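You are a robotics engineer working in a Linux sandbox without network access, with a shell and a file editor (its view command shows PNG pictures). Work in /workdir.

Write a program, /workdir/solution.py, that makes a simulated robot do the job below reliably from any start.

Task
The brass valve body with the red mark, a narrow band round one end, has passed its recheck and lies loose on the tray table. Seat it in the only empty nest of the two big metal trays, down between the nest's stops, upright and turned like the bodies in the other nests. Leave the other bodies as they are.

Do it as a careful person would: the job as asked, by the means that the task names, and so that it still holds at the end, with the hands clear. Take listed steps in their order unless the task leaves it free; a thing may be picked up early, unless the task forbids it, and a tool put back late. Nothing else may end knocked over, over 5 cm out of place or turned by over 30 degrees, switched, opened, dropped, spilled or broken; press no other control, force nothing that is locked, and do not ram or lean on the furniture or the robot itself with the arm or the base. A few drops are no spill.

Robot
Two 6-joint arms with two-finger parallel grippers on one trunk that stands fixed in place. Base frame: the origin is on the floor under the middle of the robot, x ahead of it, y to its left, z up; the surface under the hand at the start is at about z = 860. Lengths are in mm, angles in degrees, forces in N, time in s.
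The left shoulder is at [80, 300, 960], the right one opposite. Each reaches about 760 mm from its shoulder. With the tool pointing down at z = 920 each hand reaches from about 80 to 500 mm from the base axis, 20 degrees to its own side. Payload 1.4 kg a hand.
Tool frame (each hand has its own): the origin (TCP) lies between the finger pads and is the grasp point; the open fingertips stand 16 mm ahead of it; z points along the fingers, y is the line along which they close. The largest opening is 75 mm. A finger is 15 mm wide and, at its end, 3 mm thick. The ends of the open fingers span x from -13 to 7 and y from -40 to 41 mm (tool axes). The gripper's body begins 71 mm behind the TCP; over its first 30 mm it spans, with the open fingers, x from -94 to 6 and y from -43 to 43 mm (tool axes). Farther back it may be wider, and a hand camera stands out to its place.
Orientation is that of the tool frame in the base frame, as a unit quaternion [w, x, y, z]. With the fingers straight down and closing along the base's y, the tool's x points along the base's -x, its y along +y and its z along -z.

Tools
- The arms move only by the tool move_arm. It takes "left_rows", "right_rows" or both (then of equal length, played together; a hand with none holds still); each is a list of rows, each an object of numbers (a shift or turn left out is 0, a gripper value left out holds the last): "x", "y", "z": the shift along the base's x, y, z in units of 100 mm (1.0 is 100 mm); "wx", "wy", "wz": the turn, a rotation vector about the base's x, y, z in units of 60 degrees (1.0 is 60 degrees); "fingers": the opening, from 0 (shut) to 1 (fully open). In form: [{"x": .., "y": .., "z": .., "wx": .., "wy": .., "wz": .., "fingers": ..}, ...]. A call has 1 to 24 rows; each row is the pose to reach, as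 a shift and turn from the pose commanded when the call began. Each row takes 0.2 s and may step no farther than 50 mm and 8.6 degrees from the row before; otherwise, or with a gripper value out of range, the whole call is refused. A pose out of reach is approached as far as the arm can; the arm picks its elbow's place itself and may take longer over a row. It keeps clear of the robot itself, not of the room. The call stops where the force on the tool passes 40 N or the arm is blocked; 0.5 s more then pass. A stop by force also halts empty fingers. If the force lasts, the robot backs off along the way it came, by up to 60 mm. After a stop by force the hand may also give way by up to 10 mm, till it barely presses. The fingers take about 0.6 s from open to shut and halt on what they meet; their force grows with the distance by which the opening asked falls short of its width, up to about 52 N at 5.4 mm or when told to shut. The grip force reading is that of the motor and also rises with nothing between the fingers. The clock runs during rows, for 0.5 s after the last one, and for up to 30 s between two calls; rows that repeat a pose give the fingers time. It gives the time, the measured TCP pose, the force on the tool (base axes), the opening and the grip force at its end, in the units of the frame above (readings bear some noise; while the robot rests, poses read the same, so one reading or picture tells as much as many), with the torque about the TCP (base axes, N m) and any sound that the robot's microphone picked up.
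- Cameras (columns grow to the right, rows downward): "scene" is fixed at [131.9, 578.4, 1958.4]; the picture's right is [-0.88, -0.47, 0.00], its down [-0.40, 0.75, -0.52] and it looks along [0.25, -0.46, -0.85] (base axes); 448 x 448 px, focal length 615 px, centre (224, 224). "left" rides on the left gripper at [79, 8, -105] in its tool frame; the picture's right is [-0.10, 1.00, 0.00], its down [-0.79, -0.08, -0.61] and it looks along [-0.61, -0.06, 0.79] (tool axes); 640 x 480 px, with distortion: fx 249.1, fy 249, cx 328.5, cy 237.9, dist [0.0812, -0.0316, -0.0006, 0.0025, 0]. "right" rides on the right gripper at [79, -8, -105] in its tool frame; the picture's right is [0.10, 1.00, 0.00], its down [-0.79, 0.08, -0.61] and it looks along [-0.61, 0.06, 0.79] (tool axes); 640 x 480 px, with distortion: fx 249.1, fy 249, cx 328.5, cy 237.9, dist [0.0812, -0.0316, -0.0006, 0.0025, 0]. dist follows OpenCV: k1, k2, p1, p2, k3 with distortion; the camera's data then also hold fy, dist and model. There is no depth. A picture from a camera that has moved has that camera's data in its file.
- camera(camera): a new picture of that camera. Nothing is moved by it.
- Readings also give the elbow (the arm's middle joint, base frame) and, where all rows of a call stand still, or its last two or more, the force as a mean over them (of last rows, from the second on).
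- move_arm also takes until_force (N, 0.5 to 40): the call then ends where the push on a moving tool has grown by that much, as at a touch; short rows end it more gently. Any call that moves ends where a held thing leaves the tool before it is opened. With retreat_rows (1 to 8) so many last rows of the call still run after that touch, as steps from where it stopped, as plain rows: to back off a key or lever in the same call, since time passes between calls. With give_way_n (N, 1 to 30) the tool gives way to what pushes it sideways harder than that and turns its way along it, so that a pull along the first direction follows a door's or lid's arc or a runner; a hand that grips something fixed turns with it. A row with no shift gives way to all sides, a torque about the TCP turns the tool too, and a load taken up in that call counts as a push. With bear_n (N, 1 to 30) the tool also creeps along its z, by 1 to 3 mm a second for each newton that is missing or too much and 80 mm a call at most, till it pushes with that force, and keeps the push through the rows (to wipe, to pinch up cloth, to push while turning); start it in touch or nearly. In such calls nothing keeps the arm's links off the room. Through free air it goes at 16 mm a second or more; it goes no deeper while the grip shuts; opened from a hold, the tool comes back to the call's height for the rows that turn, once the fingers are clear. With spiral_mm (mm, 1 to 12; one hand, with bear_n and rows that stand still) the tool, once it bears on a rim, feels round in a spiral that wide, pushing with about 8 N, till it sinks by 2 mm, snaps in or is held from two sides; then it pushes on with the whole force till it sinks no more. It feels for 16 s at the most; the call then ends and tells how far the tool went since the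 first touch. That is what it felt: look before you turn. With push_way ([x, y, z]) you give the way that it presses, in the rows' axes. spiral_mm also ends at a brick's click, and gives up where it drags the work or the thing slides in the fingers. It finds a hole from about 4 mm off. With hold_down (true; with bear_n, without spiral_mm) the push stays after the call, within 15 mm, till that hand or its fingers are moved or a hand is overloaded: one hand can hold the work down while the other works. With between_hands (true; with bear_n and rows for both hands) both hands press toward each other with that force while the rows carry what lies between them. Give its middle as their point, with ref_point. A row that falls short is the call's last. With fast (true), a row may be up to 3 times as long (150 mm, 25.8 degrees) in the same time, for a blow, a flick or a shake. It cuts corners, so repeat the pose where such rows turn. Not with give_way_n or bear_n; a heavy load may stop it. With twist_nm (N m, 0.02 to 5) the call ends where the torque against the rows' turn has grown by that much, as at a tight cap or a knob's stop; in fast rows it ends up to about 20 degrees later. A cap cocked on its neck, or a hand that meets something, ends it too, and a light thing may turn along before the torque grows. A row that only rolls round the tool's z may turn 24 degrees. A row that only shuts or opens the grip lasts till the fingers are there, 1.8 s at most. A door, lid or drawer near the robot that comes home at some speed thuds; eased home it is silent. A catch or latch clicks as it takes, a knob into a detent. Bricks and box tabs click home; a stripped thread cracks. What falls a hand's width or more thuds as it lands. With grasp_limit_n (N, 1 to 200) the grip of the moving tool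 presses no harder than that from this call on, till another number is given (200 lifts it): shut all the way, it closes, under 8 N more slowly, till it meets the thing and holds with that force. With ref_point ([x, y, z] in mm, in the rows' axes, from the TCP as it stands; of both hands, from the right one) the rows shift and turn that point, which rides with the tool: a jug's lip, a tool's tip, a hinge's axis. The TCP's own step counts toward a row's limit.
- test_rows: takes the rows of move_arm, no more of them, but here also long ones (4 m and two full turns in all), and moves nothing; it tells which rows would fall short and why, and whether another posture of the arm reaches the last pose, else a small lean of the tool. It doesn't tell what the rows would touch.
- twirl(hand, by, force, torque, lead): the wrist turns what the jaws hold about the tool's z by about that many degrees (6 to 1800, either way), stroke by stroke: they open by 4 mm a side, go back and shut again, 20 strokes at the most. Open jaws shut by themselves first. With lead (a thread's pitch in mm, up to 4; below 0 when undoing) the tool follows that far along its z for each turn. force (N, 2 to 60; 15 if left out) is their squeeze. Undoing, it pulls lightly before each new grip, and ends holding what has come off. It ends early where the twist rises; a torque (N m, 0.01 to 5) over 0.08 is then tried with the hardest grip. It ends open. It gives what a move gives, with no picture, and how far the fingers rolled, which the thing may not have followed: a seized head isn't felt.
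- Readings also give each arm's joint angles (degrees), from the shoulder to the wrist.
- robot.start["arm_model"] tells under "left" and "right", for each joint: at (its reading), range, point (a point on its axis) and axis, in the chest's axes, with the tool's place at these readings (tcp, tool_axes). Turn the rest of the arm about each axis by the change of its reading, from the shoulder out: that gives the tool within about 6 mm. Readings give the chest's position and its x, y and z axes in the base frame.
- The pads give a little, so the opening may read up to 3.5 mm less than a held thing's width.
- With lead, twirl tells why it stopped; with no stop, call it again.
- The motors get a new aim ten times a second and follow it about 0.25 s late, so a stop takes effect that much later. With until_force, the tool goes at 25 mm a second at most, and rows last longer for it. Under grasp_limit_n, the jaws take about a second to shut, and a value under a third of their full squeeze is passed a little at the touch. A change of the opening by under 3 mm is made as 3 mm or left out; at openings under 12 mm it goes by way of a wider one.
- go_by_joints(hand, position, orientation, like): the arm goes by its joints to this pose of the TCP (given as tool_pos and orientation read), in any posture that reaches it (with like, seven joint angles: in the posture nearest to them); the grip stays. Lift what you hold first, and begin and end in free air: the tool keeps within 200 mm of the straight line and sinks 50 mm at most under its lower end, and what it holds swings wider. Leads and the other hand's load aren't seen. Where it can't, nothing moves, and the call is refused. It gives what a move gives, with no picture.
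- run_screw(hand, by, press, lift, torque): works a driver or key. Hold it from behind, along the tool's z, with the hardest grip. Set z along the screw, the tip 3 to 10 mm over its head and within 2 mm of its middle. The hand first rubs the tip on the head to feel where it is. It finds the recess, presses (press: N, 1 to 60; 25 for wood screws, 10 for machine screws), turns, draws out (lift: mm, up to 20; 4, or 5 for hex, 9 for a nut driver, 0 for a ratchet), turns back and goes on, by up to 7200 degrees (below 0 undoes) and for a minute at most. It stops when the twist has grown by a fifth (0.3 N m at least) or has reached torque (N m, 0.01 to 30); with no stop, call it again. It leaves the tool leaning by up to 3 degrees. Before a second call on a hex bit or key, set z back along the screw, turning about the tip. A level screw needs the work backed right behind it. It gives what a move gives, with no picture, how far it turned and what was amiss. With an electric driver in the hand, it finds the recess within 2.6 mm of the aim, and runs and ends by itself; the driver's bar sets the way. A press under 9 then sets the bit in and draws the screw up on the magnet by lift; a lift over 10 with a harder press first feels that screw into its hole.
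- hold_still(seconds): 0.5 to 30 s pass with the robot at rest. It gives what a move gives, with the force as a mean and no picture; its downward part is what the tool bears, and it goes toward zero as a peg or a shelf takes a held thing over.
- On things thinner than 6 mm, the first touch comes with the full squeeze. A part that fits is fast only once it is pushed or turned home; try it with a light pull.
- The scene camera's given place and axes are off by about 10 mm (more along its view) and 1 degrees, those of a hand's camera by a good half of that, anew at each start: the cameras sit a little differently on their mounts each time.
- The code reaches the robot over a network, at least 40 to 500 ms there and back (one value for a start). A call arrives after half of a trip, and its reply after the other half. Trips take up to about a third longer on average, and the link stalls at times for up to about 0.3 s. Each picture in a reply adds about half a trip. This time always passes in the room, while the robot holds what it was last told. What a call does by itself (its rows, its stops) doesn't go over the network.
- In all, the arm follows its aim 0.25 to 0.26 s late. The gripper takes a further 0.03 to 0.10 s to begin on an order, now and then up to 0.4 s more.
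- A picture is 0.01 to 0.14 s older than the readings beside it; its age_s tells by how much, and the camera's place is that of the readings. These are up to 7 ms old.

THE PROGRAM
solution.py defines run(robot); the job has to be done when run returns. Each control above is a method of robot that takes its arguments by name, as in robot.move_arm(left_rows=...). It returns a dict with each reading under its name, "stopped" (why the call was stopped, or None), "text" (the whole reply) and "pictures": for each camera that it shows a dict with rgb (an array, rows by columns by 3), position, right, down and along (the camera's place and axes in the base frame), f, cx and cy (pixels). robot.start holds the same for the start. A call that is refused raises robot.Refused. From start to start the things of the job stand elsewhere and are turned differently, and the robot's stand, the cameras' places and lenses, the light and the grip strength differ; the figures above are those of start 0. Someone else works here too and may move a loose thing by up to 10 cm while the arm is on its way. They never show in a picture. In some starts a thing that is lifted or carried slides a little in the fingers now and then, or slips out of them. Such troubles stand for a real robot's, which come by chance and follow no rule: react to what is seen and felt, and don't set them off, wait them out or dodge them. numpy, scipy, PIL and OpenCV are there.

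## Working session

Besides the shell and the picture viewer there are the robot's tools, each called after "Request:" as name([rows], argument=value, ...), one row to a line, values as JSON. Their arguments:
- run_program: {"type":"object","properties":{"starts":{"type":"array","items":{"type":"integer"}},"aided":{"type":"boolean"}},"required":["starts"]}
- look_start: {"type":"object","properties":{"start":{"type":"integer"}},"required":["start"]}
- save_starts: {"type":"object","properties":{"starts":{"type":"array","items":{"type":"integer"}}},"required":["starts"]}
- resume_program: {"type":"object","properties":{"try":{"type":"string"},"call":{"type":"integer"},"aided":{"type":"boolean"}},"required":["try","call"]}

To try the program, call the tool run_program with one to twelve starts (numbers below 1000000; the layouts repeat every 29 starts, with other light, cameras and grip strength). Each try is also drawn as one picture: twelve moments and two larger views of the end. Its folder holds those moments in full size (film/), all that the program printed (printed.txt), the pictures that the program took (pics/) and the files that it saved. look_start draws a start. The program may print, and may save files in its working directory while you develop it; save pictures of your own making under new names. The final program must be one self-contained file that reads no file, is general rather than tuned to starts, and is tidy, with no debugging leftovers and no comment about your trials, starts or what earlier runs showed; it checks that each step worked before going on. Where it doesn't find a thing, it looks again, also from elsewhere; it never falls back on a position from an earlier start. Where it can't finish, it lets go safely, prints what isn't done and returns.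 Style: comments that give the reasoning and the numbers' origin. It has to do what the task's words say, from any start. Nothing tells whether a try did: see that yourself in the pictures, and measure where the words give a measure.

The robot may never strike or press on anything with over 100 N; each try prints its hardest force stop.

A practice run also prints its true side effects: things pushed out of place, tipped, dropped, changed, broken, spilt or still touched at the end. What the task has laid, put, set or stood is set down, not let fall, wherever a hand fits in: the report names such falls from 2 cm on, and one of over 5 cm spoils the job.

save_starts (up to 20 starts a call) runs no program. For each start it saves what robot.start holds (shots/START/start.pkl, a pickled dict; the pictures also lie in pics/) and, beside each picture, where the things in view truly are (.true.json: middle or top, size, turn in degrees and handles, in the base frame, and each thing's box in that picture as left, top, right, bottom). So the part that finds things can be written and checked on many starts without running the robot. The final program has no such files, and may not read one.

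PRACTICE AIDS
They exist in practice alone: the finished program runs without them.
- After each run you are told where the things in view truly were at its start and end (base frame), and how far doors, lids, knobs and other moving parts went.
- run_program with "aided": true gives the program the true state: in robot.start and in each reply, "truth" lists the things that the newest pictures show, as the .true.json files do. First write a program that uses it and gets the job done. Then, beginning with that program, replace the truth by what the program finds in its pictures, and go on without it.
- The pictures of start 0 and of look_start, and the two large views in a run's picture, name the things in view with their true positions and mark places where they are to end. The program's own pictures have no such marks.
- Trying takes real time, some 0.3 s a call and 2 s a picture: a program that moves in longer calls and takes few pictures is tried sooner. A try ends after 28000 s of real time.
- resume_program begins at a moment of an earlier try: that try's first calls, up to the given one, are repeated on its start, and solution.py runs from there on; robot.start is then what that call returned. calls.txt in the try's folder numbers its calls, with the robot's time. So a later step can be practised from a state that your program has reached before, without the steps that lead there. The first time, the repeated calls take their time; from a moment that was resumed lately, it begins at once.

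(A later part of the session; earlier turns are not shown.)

View /workdir/runs/020_start120/film.png

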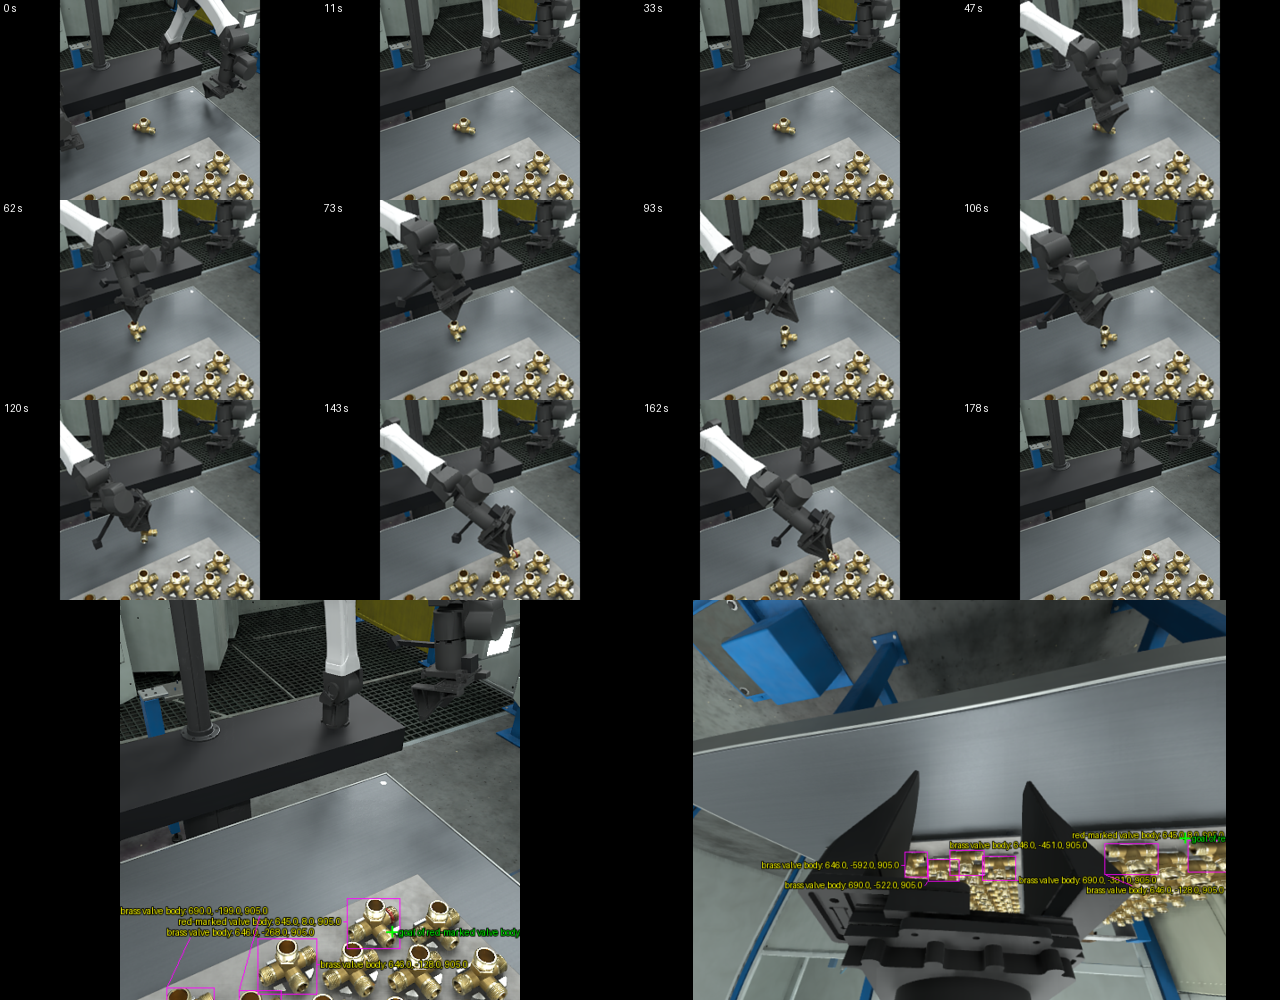

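```bash
cd /workdir; sed -n 420,900p solution.py
```

```text
def stop_shifts(view, T, things, others):
    """The two shifts of T, by up to 10 mm, that best lay the stops on edges in the picture."""
    X, _, normals, kinds = visible_edges(view, T, things, others)
    steel = ((kinds >= STEEL) | (kinds == NOTHING)).all(0) & (norm(X[:, :2], axis=1) < 110)
    if steel.sum() < 20:
        return []
    X, normals = apply(T, X[steel]), normals[steel]
    bare = 1 - cv2.dilate(view.brass, np.ones((3, 3)))
    down, right = np.gradient(cv2.GaussianBlur(np.log(view.light), (0, 0), 1.0)) * bare
    span = np.arange(-10, 10.1, 0.5)
    tries = np.stack(np.meshgrid(span, span, span[::4], indexing="ij"), -1)
    u, v = view.pixels(view.project(X + tries[..., None, :]))
    # Capped, so that many faint edges outweigh a few strong ones.
    score = np.minimum(abs(right[v, u] * normals[:, 0] + down[v, u] * normals[:, 1]), 0.04).mean(-1)
    peaks = score == maximum_filter(score, (7, 7, 5))
    return [shift(*d) @ T for d in tries[peaks][np.argsort(-score[peaks])[:2]]]


def fit_mask(view, T, things, others, spread, ground=None):
    """Bring T roughly into place by a random search that lays the model's brass on the picture's.

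    Bare points are taken on the plane that the things stand on, where ground(points) holds.
    """
    rng = np.random.default_rng(0)
    spread, prior = np.asarray(spread, float), T
    step = 3 if len(things) == 1 else 6
    grid = np.stack(np.meshgrid(*(np.arange(2, n, step) for n in view.size)), -1)
    rays = view.rays(grid.reshape(-1, 2).astype(float))
    for blur, scale in ((4, 1.0), (2, 0.4)):
        depth, kind = cast(placed(T, things), rays)
        hidden = cast(others, rays)[0] < np.minimum(depth, 1e6)
        brass = (kind != NOTHING) & (kind < HAND)
        mask, box = brass.reshape(grid.shape[:2]).astype(np.uint8), np.ones((7, 7))
        use = (cv2.dilate(mask, box) != cv2.erode(mask, box)).ravel() & ~hidden
        to_ground = (T[:3, 3] @ T[:3, 2]) / (rays @ T[:3, 2] - 1e-9)
        depth = np.where(brass, depth, to_ground)
        X = apply(inv(T), rays * depth[:, None])
        use &= brass | ((depth > 0) & (ground(X) if ground else norm(X, axis=1) < 200))
        if use.sum() < 30:
            return T
        X, label = X[use], np.where(brass[use], 1.0, -1.0)
        image = 2 * view.brass - 1
        covered = cv2.resize((hidden & ~brass).reshape(mask.shape).astype(np.uint8), None, fx=step, fy=step)
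        image[:covered.shape[0], :covered.shape[1]] *= 1 - covered[:image.shape[0], :image.shape[1]]
        image = cv2.GaussianBlur(image, (0, 0), blur)
        mean, cov = np.zeros(6), np.diag((spread * scale) ** 2)
        for _ in range(14):
            tries = rng.multivariate_normal(mean, cov, 250)
            uv = view.project(apply(T @ nudge(tries), X))
            u, v = view.pixels(uv)
            score = (image[v, u] * view.shows(uv) * label).mean(1)
            score -= 0.004 * (((tries + offset(prior, T)) / spread) ** 2).sum(1)
            best = tries[np.argsort(-score)[:25]]
            mean, cov = best.mean(0), 0.6 * np.cov(best.T) + 0.3 * cov
        T = T @ nudge(mean)
    return T


def overlap(view, T, thing, others):
    """How well the outline of a body at T covers the brass round about it: 1 at best."""
    middle = apply(T, BODY_MIDDLE)
    span = np.linspace(-55, 55, 45)
    uv = view.project(middle + np.stack(np.meshgrid(span, span, 0), -1).reshape(-1, 3))
    uv = uv[view.shows(uv)]
    rays, brass = view.rays(uv), view.sample(view.brass, uv)
    own, other = cast(placed(T, [thing]), rays)[0], cast(others, rays)[0]
    inside, outside = own < other, np.isinf(own) & np.isinf(other)
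    return brass[inside].sum() / (inside.sum() + brass[outside].sum() + 1)


def band_share(view, T, others):
    """The share of red where the band of a body at T should show; None if too little of it does."""
    ring = view.project(apply(T, RED_BAND.points))
    grid = np.stack(np.meshgrid(*np.linspace(ring.min(0) - 2, ring.max(0) + 2, 40).T), -1)
    uv = grid.reshape(-1, 2)
    band = (cast([Thing(MARKED_BODY, T)] + others, view.rays(uv))[1] == BAND) & view.shows(uv)
    # Slivers are left out: blur or a small misfit would wipe out their colour.
    band = cv2.erode(band.reshape(40, 40).astype(np.uint8), np.ones((3, 3))) > 0
    return (view.sample(view.red, grid[band]) > 0.45).mean() if band.sum() >= 60 else None


# ---------------------------------------------------------------- searching

def body_candidates(view, places, count, lie=np.eye(4)):
    """The poses at these places that look most like the marked body, upright or rolled by lie."""
    ends = apply(lie, [(38, 0, TUBE_Z), (-38, 0, TUBE_Z), (0, -38, TUBE_Z), (0, 0, BODY_TOP)])
    spine = HUB + np.array([0.3, 0.55, 0.8])[:, None, None] * (ends - HUB)
    band_top = [(x, 0, 2 * TUBE_Z) for x in range(23, 32, 2)]
    around = [(r * np.cos(a), r * np.sin(a), TUBE_Z) for r in (44, 54) for a in np.arange(12) * np.pi / 6]
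    to_camera = inv(view.pose)

    def brass_at(X):
        uv = view.project(X)
        return np.where(view.shows(uv), view.sample(view.brass, uv), 0.4)

    def score(T):
        core, tips = apply(T, spine.reshape(-1, 3)), apply(T, ends)
        # Points beside each tube, across the line of sight: some on it and some off it.
        across = np.cross(tips - apply(T, [HUB]), tips)
        across /= norm(across, axis=-1, keepdims=True)
        inside = np.hstack([core] + [core[:, -4:] + k * across for k in (-7, 7)])
        outside = np.hstack([apply(T, around)] + [core[:, -4:] + k * across for k in (-19, 19)])
        # A point is not expected to be bare where the sight to it passes through the body.
        sight, core = outside / norm(outside, axis=-1, keepdims=True), np.hstack([core, tips])
        clear = ((core ** 2).sum(-1)[:, None] - (sight @ core.transpose(0, 2, 1)) ** 2).min(-1) > 15.0 ** 2
        bare = (brass_at(outside) * clear).sum(1) / np.maximum(clear.sum(1), 1)
        band = view.sample(view.red, view.project(apply(T, band_top))).max(1)
        return brass_at(inside).mean(1) - 1.5 * bare + np.clip(band - 0.35, 0, 0.2)

    # Only places with brass above them and bare ground round them are tried at every yaw.
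    column = brass_at(apply(to_camera, places[:, None] + [(0, 0, z) for z in (12, 26, 40)])).mean(1)
    ring = brass_at(apply(to_camera, places[:, None] + 1.25 * np.array(around[12:]))).mean(1)
    likely = np.argsort(ring - column)[:300]
    places = places[likely[column[likely] > 0.5]]
    if not len(places):
        return []
    poses = upright(places[:, None], np.arange(0, 360, 12.0)).reshape(-1, 4, 4)
    scores, best = score(to_camera @ poses), []
    while len(best) < count and scores.max() > 0.4:
        best.append(poses[scores.argmax()])
        scores[(norm(poses[:, :2, 3] - best[-1][:2, 3], axis=1) < 25)
               & (poses[:, :3, 0] @ best[-1][:3, 0] > 0.75)] = -1
    return [T @ lie for T in best]


def find_ports(view):
    """Where the upright ports of the seated bodies are: a dark brown disc in a bright rim."""
    # The picture is resampled as a map, at 2 mm a cell, of the plane of the ports' rims.
    xs, ys = np.arange(400, 1150, 2.0), np.arange(-750, 600, 2.0)
    grid = np.stack(np.meshgrid(xs, ys, TRAY_Z + BODY_TOP), -1)[:, :, 0]
    uv = view.project(apply(inv(view.pose), grid))
    r = np.hypot(*np.mgrid[-7:8, -7:8]) * 2
    disc, rim = (m / m.sum() for m in (r < 7, (r > 10.5) & (r < 14)))
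    brown = cv2.filter2D(view.sample(view.yellow + view.red, uv), -1, disc - rim)
    dark = cv2.filter2D(view.sample(np.log(view.light), uv), -1, rim - disc)
    score = np.sqrt(np.maximum(brown, 0) * np.maximum(dark, 0)) * view.shows(uv, 3)
    score *= cv2.filter2D(view.sample(view.brass, uv), -1, disc + rim) > 0.8
    peaks = (score == maximum_filter(score, 21)) & (score > max(0.2, 0.45 * score.max()))
    return grid[peaks][:, :2]


def pattern_yaw(view, ports):
    """How the rows of nests run: by the steps between ports, and by where the bodies' runs point."""
    yaws = np.arange(0, 180, 0.5)
    pairs = (ports[:, None] - ports).reshape(-1, 2)
    pairs = pairs[abs(norm(pairs, axis=1) - 86) < 12]  # neighbours are 83 or 89 mm apart
    turned = NEIGHBOURS @ euler("Z", yaws)[:, :2, :2].transpose(0, 2, 1)
    spacing = np.exp(-((turned[:, :, None] - pairs) ** 2).sum(-1) / 32).sum((1, 2)) / max(len(pairs), 1)
    nests = upright(np.c_[ports, np.full(len(ports), TRAY_Z)][:, None], yaws)

    def brass(points):
        uv = view.project(apply(inv(view.pose) @ nests, [(x, y, TUBE_Z + 5) for x, y in points]))
        return view.sample(view.brass, uv).mean((0, 2))

    runs = brass([(-30, 0), (-22, 0), (30, 0), (22, 0)])
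    gaps = brass([(-25, 25), (25, 25), (-25, -25), (25, -25)])
    return yaws[(spacing + runs - gaps).argmax()]


def stops_showing(view, nests):
    """For poses of a nest: how much more the light changes at its three stops than on its floor."""
    edges = np.hypot(*np.gradient(np.log(view.light)))

    def level(xs, ys):
        X = apply(inv(view.pose) @ nests, [(x, y, z) for x in xs for y in ys for z in (1, STOP_TOP)])
        return view.sample(edges, view.project(X)).mean(1) + 0.01

    stops = [level(range(-15, 16, 5), (17, 21))] + [level((18 * k, 24 * k), (-18, -24)) for k in (-1, 1)]
    # A wedge may hide behind a body, whose edges must not count for more than the bar's.
    return np.cbrt(np.prod(np.minimum(stops, stops[0]), 0)) / level(range(-15, 16, 5), (2, 6))


def floor_is_bare(view, nest):
    """Whether the picture shows a nest's floor where the run would lie, and no brass on it."""
    floor = view.project(apply(inv(view.pose) @ nest, [(x, 5, 8) for x in (-24, -12, 0, 12, 24)]))
    return view.shows(floor).all() and view.sample(view.brass, floor).mean() < 0.6


def nest_candidates(view):
    """Gaps in the pattern of seated bodies that show stops, best first."""
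    ports = find_ports(view)
    if len(ports) < 2:
        return []
    yaw = pattern_yaw(view, ports)
    turn = euler("Z", yaw)[:2, :2]
    proposed = (ports[:, None] + NEIGHBOURS @ turn.T).reshape(-1, 2)
    proposed = proposed[norm(proposed[:, None] - ports, axis=2).min(1) > 30]
    slack = np.array([(x, y, 0) for x in range(-4, 5) for y in range(-4, 5)])
    found = []
    while len(proposed):
        same = norm(proposed - proposed[0], axis=1) < 14
        site, proposed = np.r_[proposed[same].mean(0), TRAY_Z], proposed[~same]
        # A gap in a row that holds bodies is likelier than a site beyond the last row.
        in_row = (abs((ports - site[:2]) @ turn) < [200, 15]).all(1).any()
        for nests in (upright(site + slack, yaw), upright(site + slack, yaw + 180)):
            showing = stops_showing(view, nests)
            nest = nests[showing.argmax()]
            if floor_is_bare(view, nest):
                found.append((np.log(showing.max()) + 0.3 * min(same.sum(), 3) + 0.6 * in_row, nest))
    found.sort(key=lambda item: -item[0])
    return [nest for _, nest in found[:4]]


def filled_sites(view, nest):
    """The sites (i, j) round a nest that show a body and hang together with it."""
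    solid = np.array([(x, 0, TUBE_Z) for x in (-26, -16, 0, 16, 26)] + [(0, -18, TUBE_Z), (0, 0, 28)])
    sites, tried = [(0, 0)], {(0, 0)}
    for site in sites:
        for i, j in ((np.array(site) + NEIGHBOURS / PITCH).round().astype(int)).tolist():
            if (i, j) not in tried and max(abs(i), abs(j)) <= 4:
                tried.add((i, j))
                uv = view.project(apply(inv(view.pose) @ nest @ shift(*PITCH * (i, j)), solid))
                shown = view.shows(uv)
                if shown.sum() >= 3 and view.sample(view.brass, uv[shown]).mean() > 0.35:
                    sites.append((i, j))
    return sites[1:]


def tray_model(sites):
    return [Thing(STOPS, np.eye(4))] + [Thing(FULL_NEST, shift(*PITCH * site)) for site in sites]


# The outline of the open finger at +y as its hand's camera sees it (tool frame), from
# the inner edge's root over the tip to the outer edge's root; measured in pictures.
FINGER_OUTLINE = np.array([
    (-27.5, 37.5, -15.1), (-20.2, 37.5, -3.3), (-13.1, 37.5, 5.9), (-7.2, 37.5, 12.5), (-2, 37.5, 15.2),
    (2.1, 37.5, 15.3), (4.3, 38.7, 16), (4.3, 40.3, 16), (5, 41, 10.7), (5, 42.1, 4.8), (5, 43.5, -4),
    (5, 46.5, -15.7), (5, 51.8, -28.7), (5, 57.3, -41.8)])


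def fit_mount(views, mount):
    """Where the camera truly sits on the hand, from the open fingers' dark outline.

    Over several pictures the background averages out while the fingers stay.
    """
    view, light = views[0], np.log(np.mean([v.light for v in views], 0))
    outlines = FINGER_OUTLINE, FINGER_OUTLINE[::-1] * [1, -1, 1]
    X, tangents = along_lines([pair for o in outlines for pair in zip(o, o[1:])], 1.0)
    T = prior = inv(mount)
    normals = view.image_normals(apply(T, X), tangents @ T[:3, :3].T)[1]
    # The camera sits some 5 mm off, more along its view: try all such shifts first.
    span = np.arange(-9, 9.1, 0.75)
    shifts = np.stack(np.meshgrid(span, span, np.arange(-15, 16, 3.0)), -1).reshape(-1, 3)
    tries = pose(np.eye(3), shifts) @ T
    uv = view.project(apply(tries, X[::3]))
    rise = view.sample(light, uv + 1.5 * normals[::3]) - view.sample(light, uv - 1.5 * normals[::3])
    T = tries[np.clip(rise, -0.3, 0.3).mean(1).argmax()]
    for radius in (4, 3, 2, 2):
        slopes = view.slopes(light, view.project(apply(T, X)), normals, radius)
        found, weights = strongest(slopes / 0.08, radius)
        T, met = solve_step(view, T, X, normals, found, weights, radius, prior, (15, 15, 15, 1.5, 1.5, 1.5))
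    return inv(T) if met.mean() > 0.5 else None


# ---------------------------------------------------------------- the arms

# Link sizes and joint ranges, from robot.start["arm_model"].  The six angles used here are
# swing, shoulder, the bends of elbow and wrist (0 is straight), wrist yaw and roll.
SHOULDER_OUT = 20.0
LINKS = np.array([263.9, 252.3, 74.0])
WRIST_IN_TOOL = np.array([-44.0, 0, -166.4])
LOWEST = np.array([-140, -88, 0, -74, -88, -118])
HIGHEST = np.array([140, 118, 161, 101, 88, 118])
# Friction makes a moving joint trail its command by about this much, measured by steps to and
# fro with the wrist 300 mm out.  The shoulder's friction grows with the arm's leverage.
PLAY = np.array([0.14, 0.5, 0.33, 0.35, 0.24, 0.28])
# The joints' stiffness in N mm a degree, from how far they yield under the body's weight.
STIFFNESS = np.array([1400, 1400, 1400, 175, 175, 175])
DOWN = euler("Y", 180)
FULL_OPENING = 75.0


def wrist_at(q):
    """How far out from the swing axis the wrist is, and how far above the shoulder."""
    pitches = np.radians(np.cumsum(q[..., 1:4], -1))
    return SHOULDER_OUT + np.sin(pitches) @ LINKS, np.cos(pitches) @ LINKS


def forward(q):
    """The tool's pose for joint angles, in a frame on the swing axis at the shoulder's height."""
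    (out, up), swing = wrist_at(q), np.radians(q[..., 0])
    wrist = np.stack([out * np.cos(swing), out * np.sin(swing), up], -1)
    R = euler("Z", q[..., 0]) @ euler("YXZ", q[..., 1:4].sum(-1), q[..., 4], q[..., 5])
    return pose(R, wrist - R @ WRIST_IN_TOOL)


def joints(T):
    """The inverse of forward, elbow up; out of reach, the elbow's bend is 0."""
    x, y, z = np.moveaxis(T[..., :3, 3] + T[..., :3, :3] @ WRIST_IN_TOOL, -1, 0)
    swing = np.degrees(np.arctan2(y, x))
    R = euler("Z", -swing) @ T[..., :3, :3]
    pitch = np.arctan2(R[..., 0, 2], R[..., 2, 2]) % (2 * np.pi)
    yaw, roll = np.arcsin(np.clip(-R[..., 1, 2], -1, 1)), np.arctan2(R[..., 1, 0], R[..., 1, 1])
    upper, fore, wrist = LINKS
    out, up = np.hypot(x, y) - SHOULDER_OUT - wrist * np.sin(pitch), z - wrist * np.cos(pitch)
    bend = np.arccos(np.clip((out ** 2 + up ** 2 - upper ** 2 - fore ** 2) / (2 * upper * fore), -1, 1))
    shoulder = np.arctan2(out, up) - np.arctan2(fore * np.sin(bend), upper + fore * np.cos(bend))
    return np.stack([swing, *np.degrees([shoulder, bend, pitch - shoulder - bend, yaw, roll])], -1)


def leaning(p, azimuth, lean):
    """A tool pose with level jaws whose fingers lean from straight down toward an azimuth."""
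    return pose(euler("ZY", azimuth, -np.asarray(lean)) @ DOWN, p)


def attitude(T):
    """A tool's azimuth, the slant of its jaws' line, and its lean."""
    return Rotation.from_matrix(T[:3, :3] @ DOWN.T).as_euler("ZXY", degrees=True) * [1, 1, -1]


def glide(A, B, step):
    """Poses from A to B, about step mm apart, that start and end gently and keep a held body level."""
    a, b = np.r_[A[:3, 3], attitude(A)], np.r_[B[:3, 3], attitude(B)]
    count = int(1.5 * max(norm((b - a)[:3]) / step, norm((b - a)[3:]) / min(step / 3, 7))) + 2
    t = np.arange(1, count + 1)[:, None] / count
    way = a + (3 * t ** 2 - 2 * t ** 3) * (b - a)
    return pose(euler("ZXY", way[:, 3], way[:, 4], -way[:, 5]) @ DOWN, way[:, :3])


def tightness(room):
    """The cost of having so little room, in degrees or mm: 0 from 25 on, 1 at 7, infinite under 3.

    The last bit is dear, so that plans keep it in reserve for grips that come out a little off.
    """
    return np.where(room > 3, (np.maximum(25 - room, 0) / 18) ** 2 + 1.5 * np.maximum(7 - room, 0), np.inf)


class Stuck(Exception):
    """The job cannot go on."""


class Halted(Exception):
    """The robot ended a move early: something was in the way, or the body left the hand."""


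# What a hand camera saw: the joint readings, the thing's pose in the camera, the height of
# the level surface under it, and how far (degrees) the fitted tilt can be trusted.
Sighting = namedtuple("Sighting", "q pose level doubt")


class Arm:
    """One arm.  Its methods take and give true poses, as far as its calibration knows them."""

    def __init__(self, robot, side):
        self.robot, self.side = robot, side
        start = robot.start
        swing, shoulder = np.array(start["arm_model"][side]["point"][:2]) + start["chest position"]
        self.base = shift(swing[0], swing[1], shoulder[2])
        self.bias = np.zeros(6)   # true joint angles less their readings
        self.drift = np.zeros(6)  # what the commands must add, beyond play and load
        self.load = 0.0           # the weight that the commands allow for, in N
        self.sightings, self.finger_views = [], []
        self.take(start)
        self.command = self.q
        # The camera's pose in the tool frame: as the robot gives it, and as it is measured.
        self.given_mount = inv(self.base @ forward(self.q)) @ View(start["pictures"][side]).pose
        self.mount = self.given_mount

    def take(self, reply):
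        """Note a reply's readings."""
        w, x, y, z = reply[self.side + "_orientation"]
        read = pose(Rotation.from_quat([x, y, z, w]).as_matrix(), reply[self.side + "_tool_pos"])
        self.q = joints(inv(self.base) @ read)
        self.opening = reply[self.side + "_gripper_width"]

    def tool(self):
        return self.base @ forward(self.q + self.bias)

    def camera(self):
        return self.tool() @ self.mount

    def strain(self, T):
        """The cost of tool poses by how near their joints come to the ends of their ranges."""
        T = inv(self.base) @ T
        true = joints(T)
        room = np.minimum(true - self.bias - LOWEST, HIGHEST - true + self.bias)
        # Near a straight elbow, a few millimetres of reach take many degrees.
        room[..., 2] = np.minimum(room[..., 2], true[..., 2]) / 2
        # The robot won't bring the camera nearer to its own shoulder than about 100 mm.
        clear = norm((T @ self.given_mount)[..., :2, 3], axis=-1) > 130
        return np.where(clear, tightness(room).sum(-1), np.inf)

    def send(self, commands, **fingers):
        """Play joint commands as rows, within the robot's limits of 24 rows, 50 mm and 8.6 degrees."""
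        rows = [self.command]
        for q in commands:
            d = offset(forward(rows[-1]), forward(q))
            rows += list(np.linspace(rows[-1], q, int(max(norm(d[:3]) / 45, norm(d[3:]) / 8)) + 2)[1:])
        for first in range(1, len(rows), 20):
            begin, part = forward(self.command), np.array(rows[first:first + 20])
            T = forward(part)
            turns = Rotation.from_matrix(T[:, :3, :3] @ begin[:3, :3].T).as_rotvec(degrees=True)
            values = np.c_[(T[:, :3, 3] - begin[:3, 3]) / 100, turns / 60].tolist()
            reply = self.robot.move_arm(**{self.side + "_rows": [
                dict(zip(("x", "y", "z", "wx", "wy", "wz"), row), **fingers) for row in values]})
            self.take(reply)
            self.command = part[-1]
            if reply["stopped"]:
                self.command = self.q
                raise Halted(reply["stopped"])
            if any("out of reach" in name for name in reply):
                self.command = self.q + self.lead(self.q)
                raise Halted("a pose was out of reach")

    def lead(self, q):
        """How far the commands must lie ahead of the angles q to hold the load there."""
        rise = (forward(q + 0.01 * np.eye(6))[:, 2, 3] - forward(q)[2, 3]) / np.radians(0.01)
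        return self.drift + self.load * rise / STIFFNESS

    def move(self, target, step=25, free=True):
        """Go straight to target, leading each joint by its play; a free move also learns the drift."""
        way = joints(inv(self.base) @ glide(self.tool(), target, step)) - self.bias
        way = np.clip(way, LOWEST + 3, HIGHEST - 3)
        play, commands = self.command - self.q - self.lead(self.q), []
        for q, change in zip(way, np.diff(way, axis=0, prepend=[self.q])):
            # The play is crossed within the first tenth of a degree or so of a joint's travel.
            most = PLAY * [1, wrist_at(q)[0] / 300, 1, 1, 1, 1]
            play = np.clip(play + 12 * change, -most, most)
            commands.append(q + self.lead(q) + play)
        self.send(commands)
        if free:
            self.drift += np.where(abs(play) > 0.99 * most, 0.5 * (way[-1] - self.q), 0)
        # Rows count from the robot's last command.  A drift of over a degree or so means that
        # this command is not where it was thought to be.
        if abs(self.drift).max() > 1.5:
            self.command, self.drift = self.command - self.drift, np.zeros(6)

    def settle(self, target, step=25, mm=2.5):
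        """Move, then correct by the readings what friction has left."""
        for _ in range(4):
            self.move(target, step)
            if near(self.tool(), target, mm, 1.5):
                return

    def bear(self, load):
        """Take up or hand over a weight on the spot.  A plain lift would drag the soft arm sideways."""
        self.load = load
        self.send(np.linspace(self.command, self.q + self.lead(self.q), 4)[1:])

    def set_fingers(self, share):
        self.send([self.command] * 2, fingers=share)

    def look(self):
        """A picture with the calibrated camera pose, and the hand as it stands in that picture."""
        view = View(self.robot.camera(camera=self.side)["pictures"][self.side])
        self.q = joints(inv(self.base) @ view.pose @ inv(self.given_mount))
        if self.opening > FULL_OPENING - 1 and len(self.finger_views) < 6:
            self.finger_views.append(view)
            mount = fit_mount(self.finger_views, self.given_mount)
            self.mount = self.mount if mount is None else mount
        view.pose = self.camera()
        return view, placed(inv(self.mount), [hand_model(self.opening)])

    def seen(self, sighting, bias=None):
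        """Where a sighted thing is."""
        bias = self.bias if bias is None else bias
        return self.base @ forward(sighting.q + bias) @ self.mount @ sighting.pose

    def calibrate(self, T, level, doubt):
        """Note a thing seen at T in the camera, and refit the joints' offsets so that all lie level."""
        self.sightings.append(Sighting(self.q, T, level, doubt))

        def misfit(bias):
            # The offsets are about 2 degrees.  They drift with posture, so old sightings fade.
            errors = [bias / 2]
            for age, sighting in enumerate(self.sightings[:-13:-1]):
                T = self.seen(sighting, bias)
                tilt, height = np.degrees(T[:2, 2]), T[2, 3] - sighting.level
                errors.append(np.r_[tilt / sighting.doubt, height] / (1 + age / 3))
            return np.concatenate(errors)

        self.bias = least_squares(misfit, self.bias, loss="soft_l1", f_scale=3).x
        return self.sightings[-1]


# ---------------------------------------------------------------- planning

CARRY = 22.0   # the body travels this low over the table, so that it stays upright if it slips
HOVER = 18.0   # and this low over the tray, 10 mm above the stops
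```

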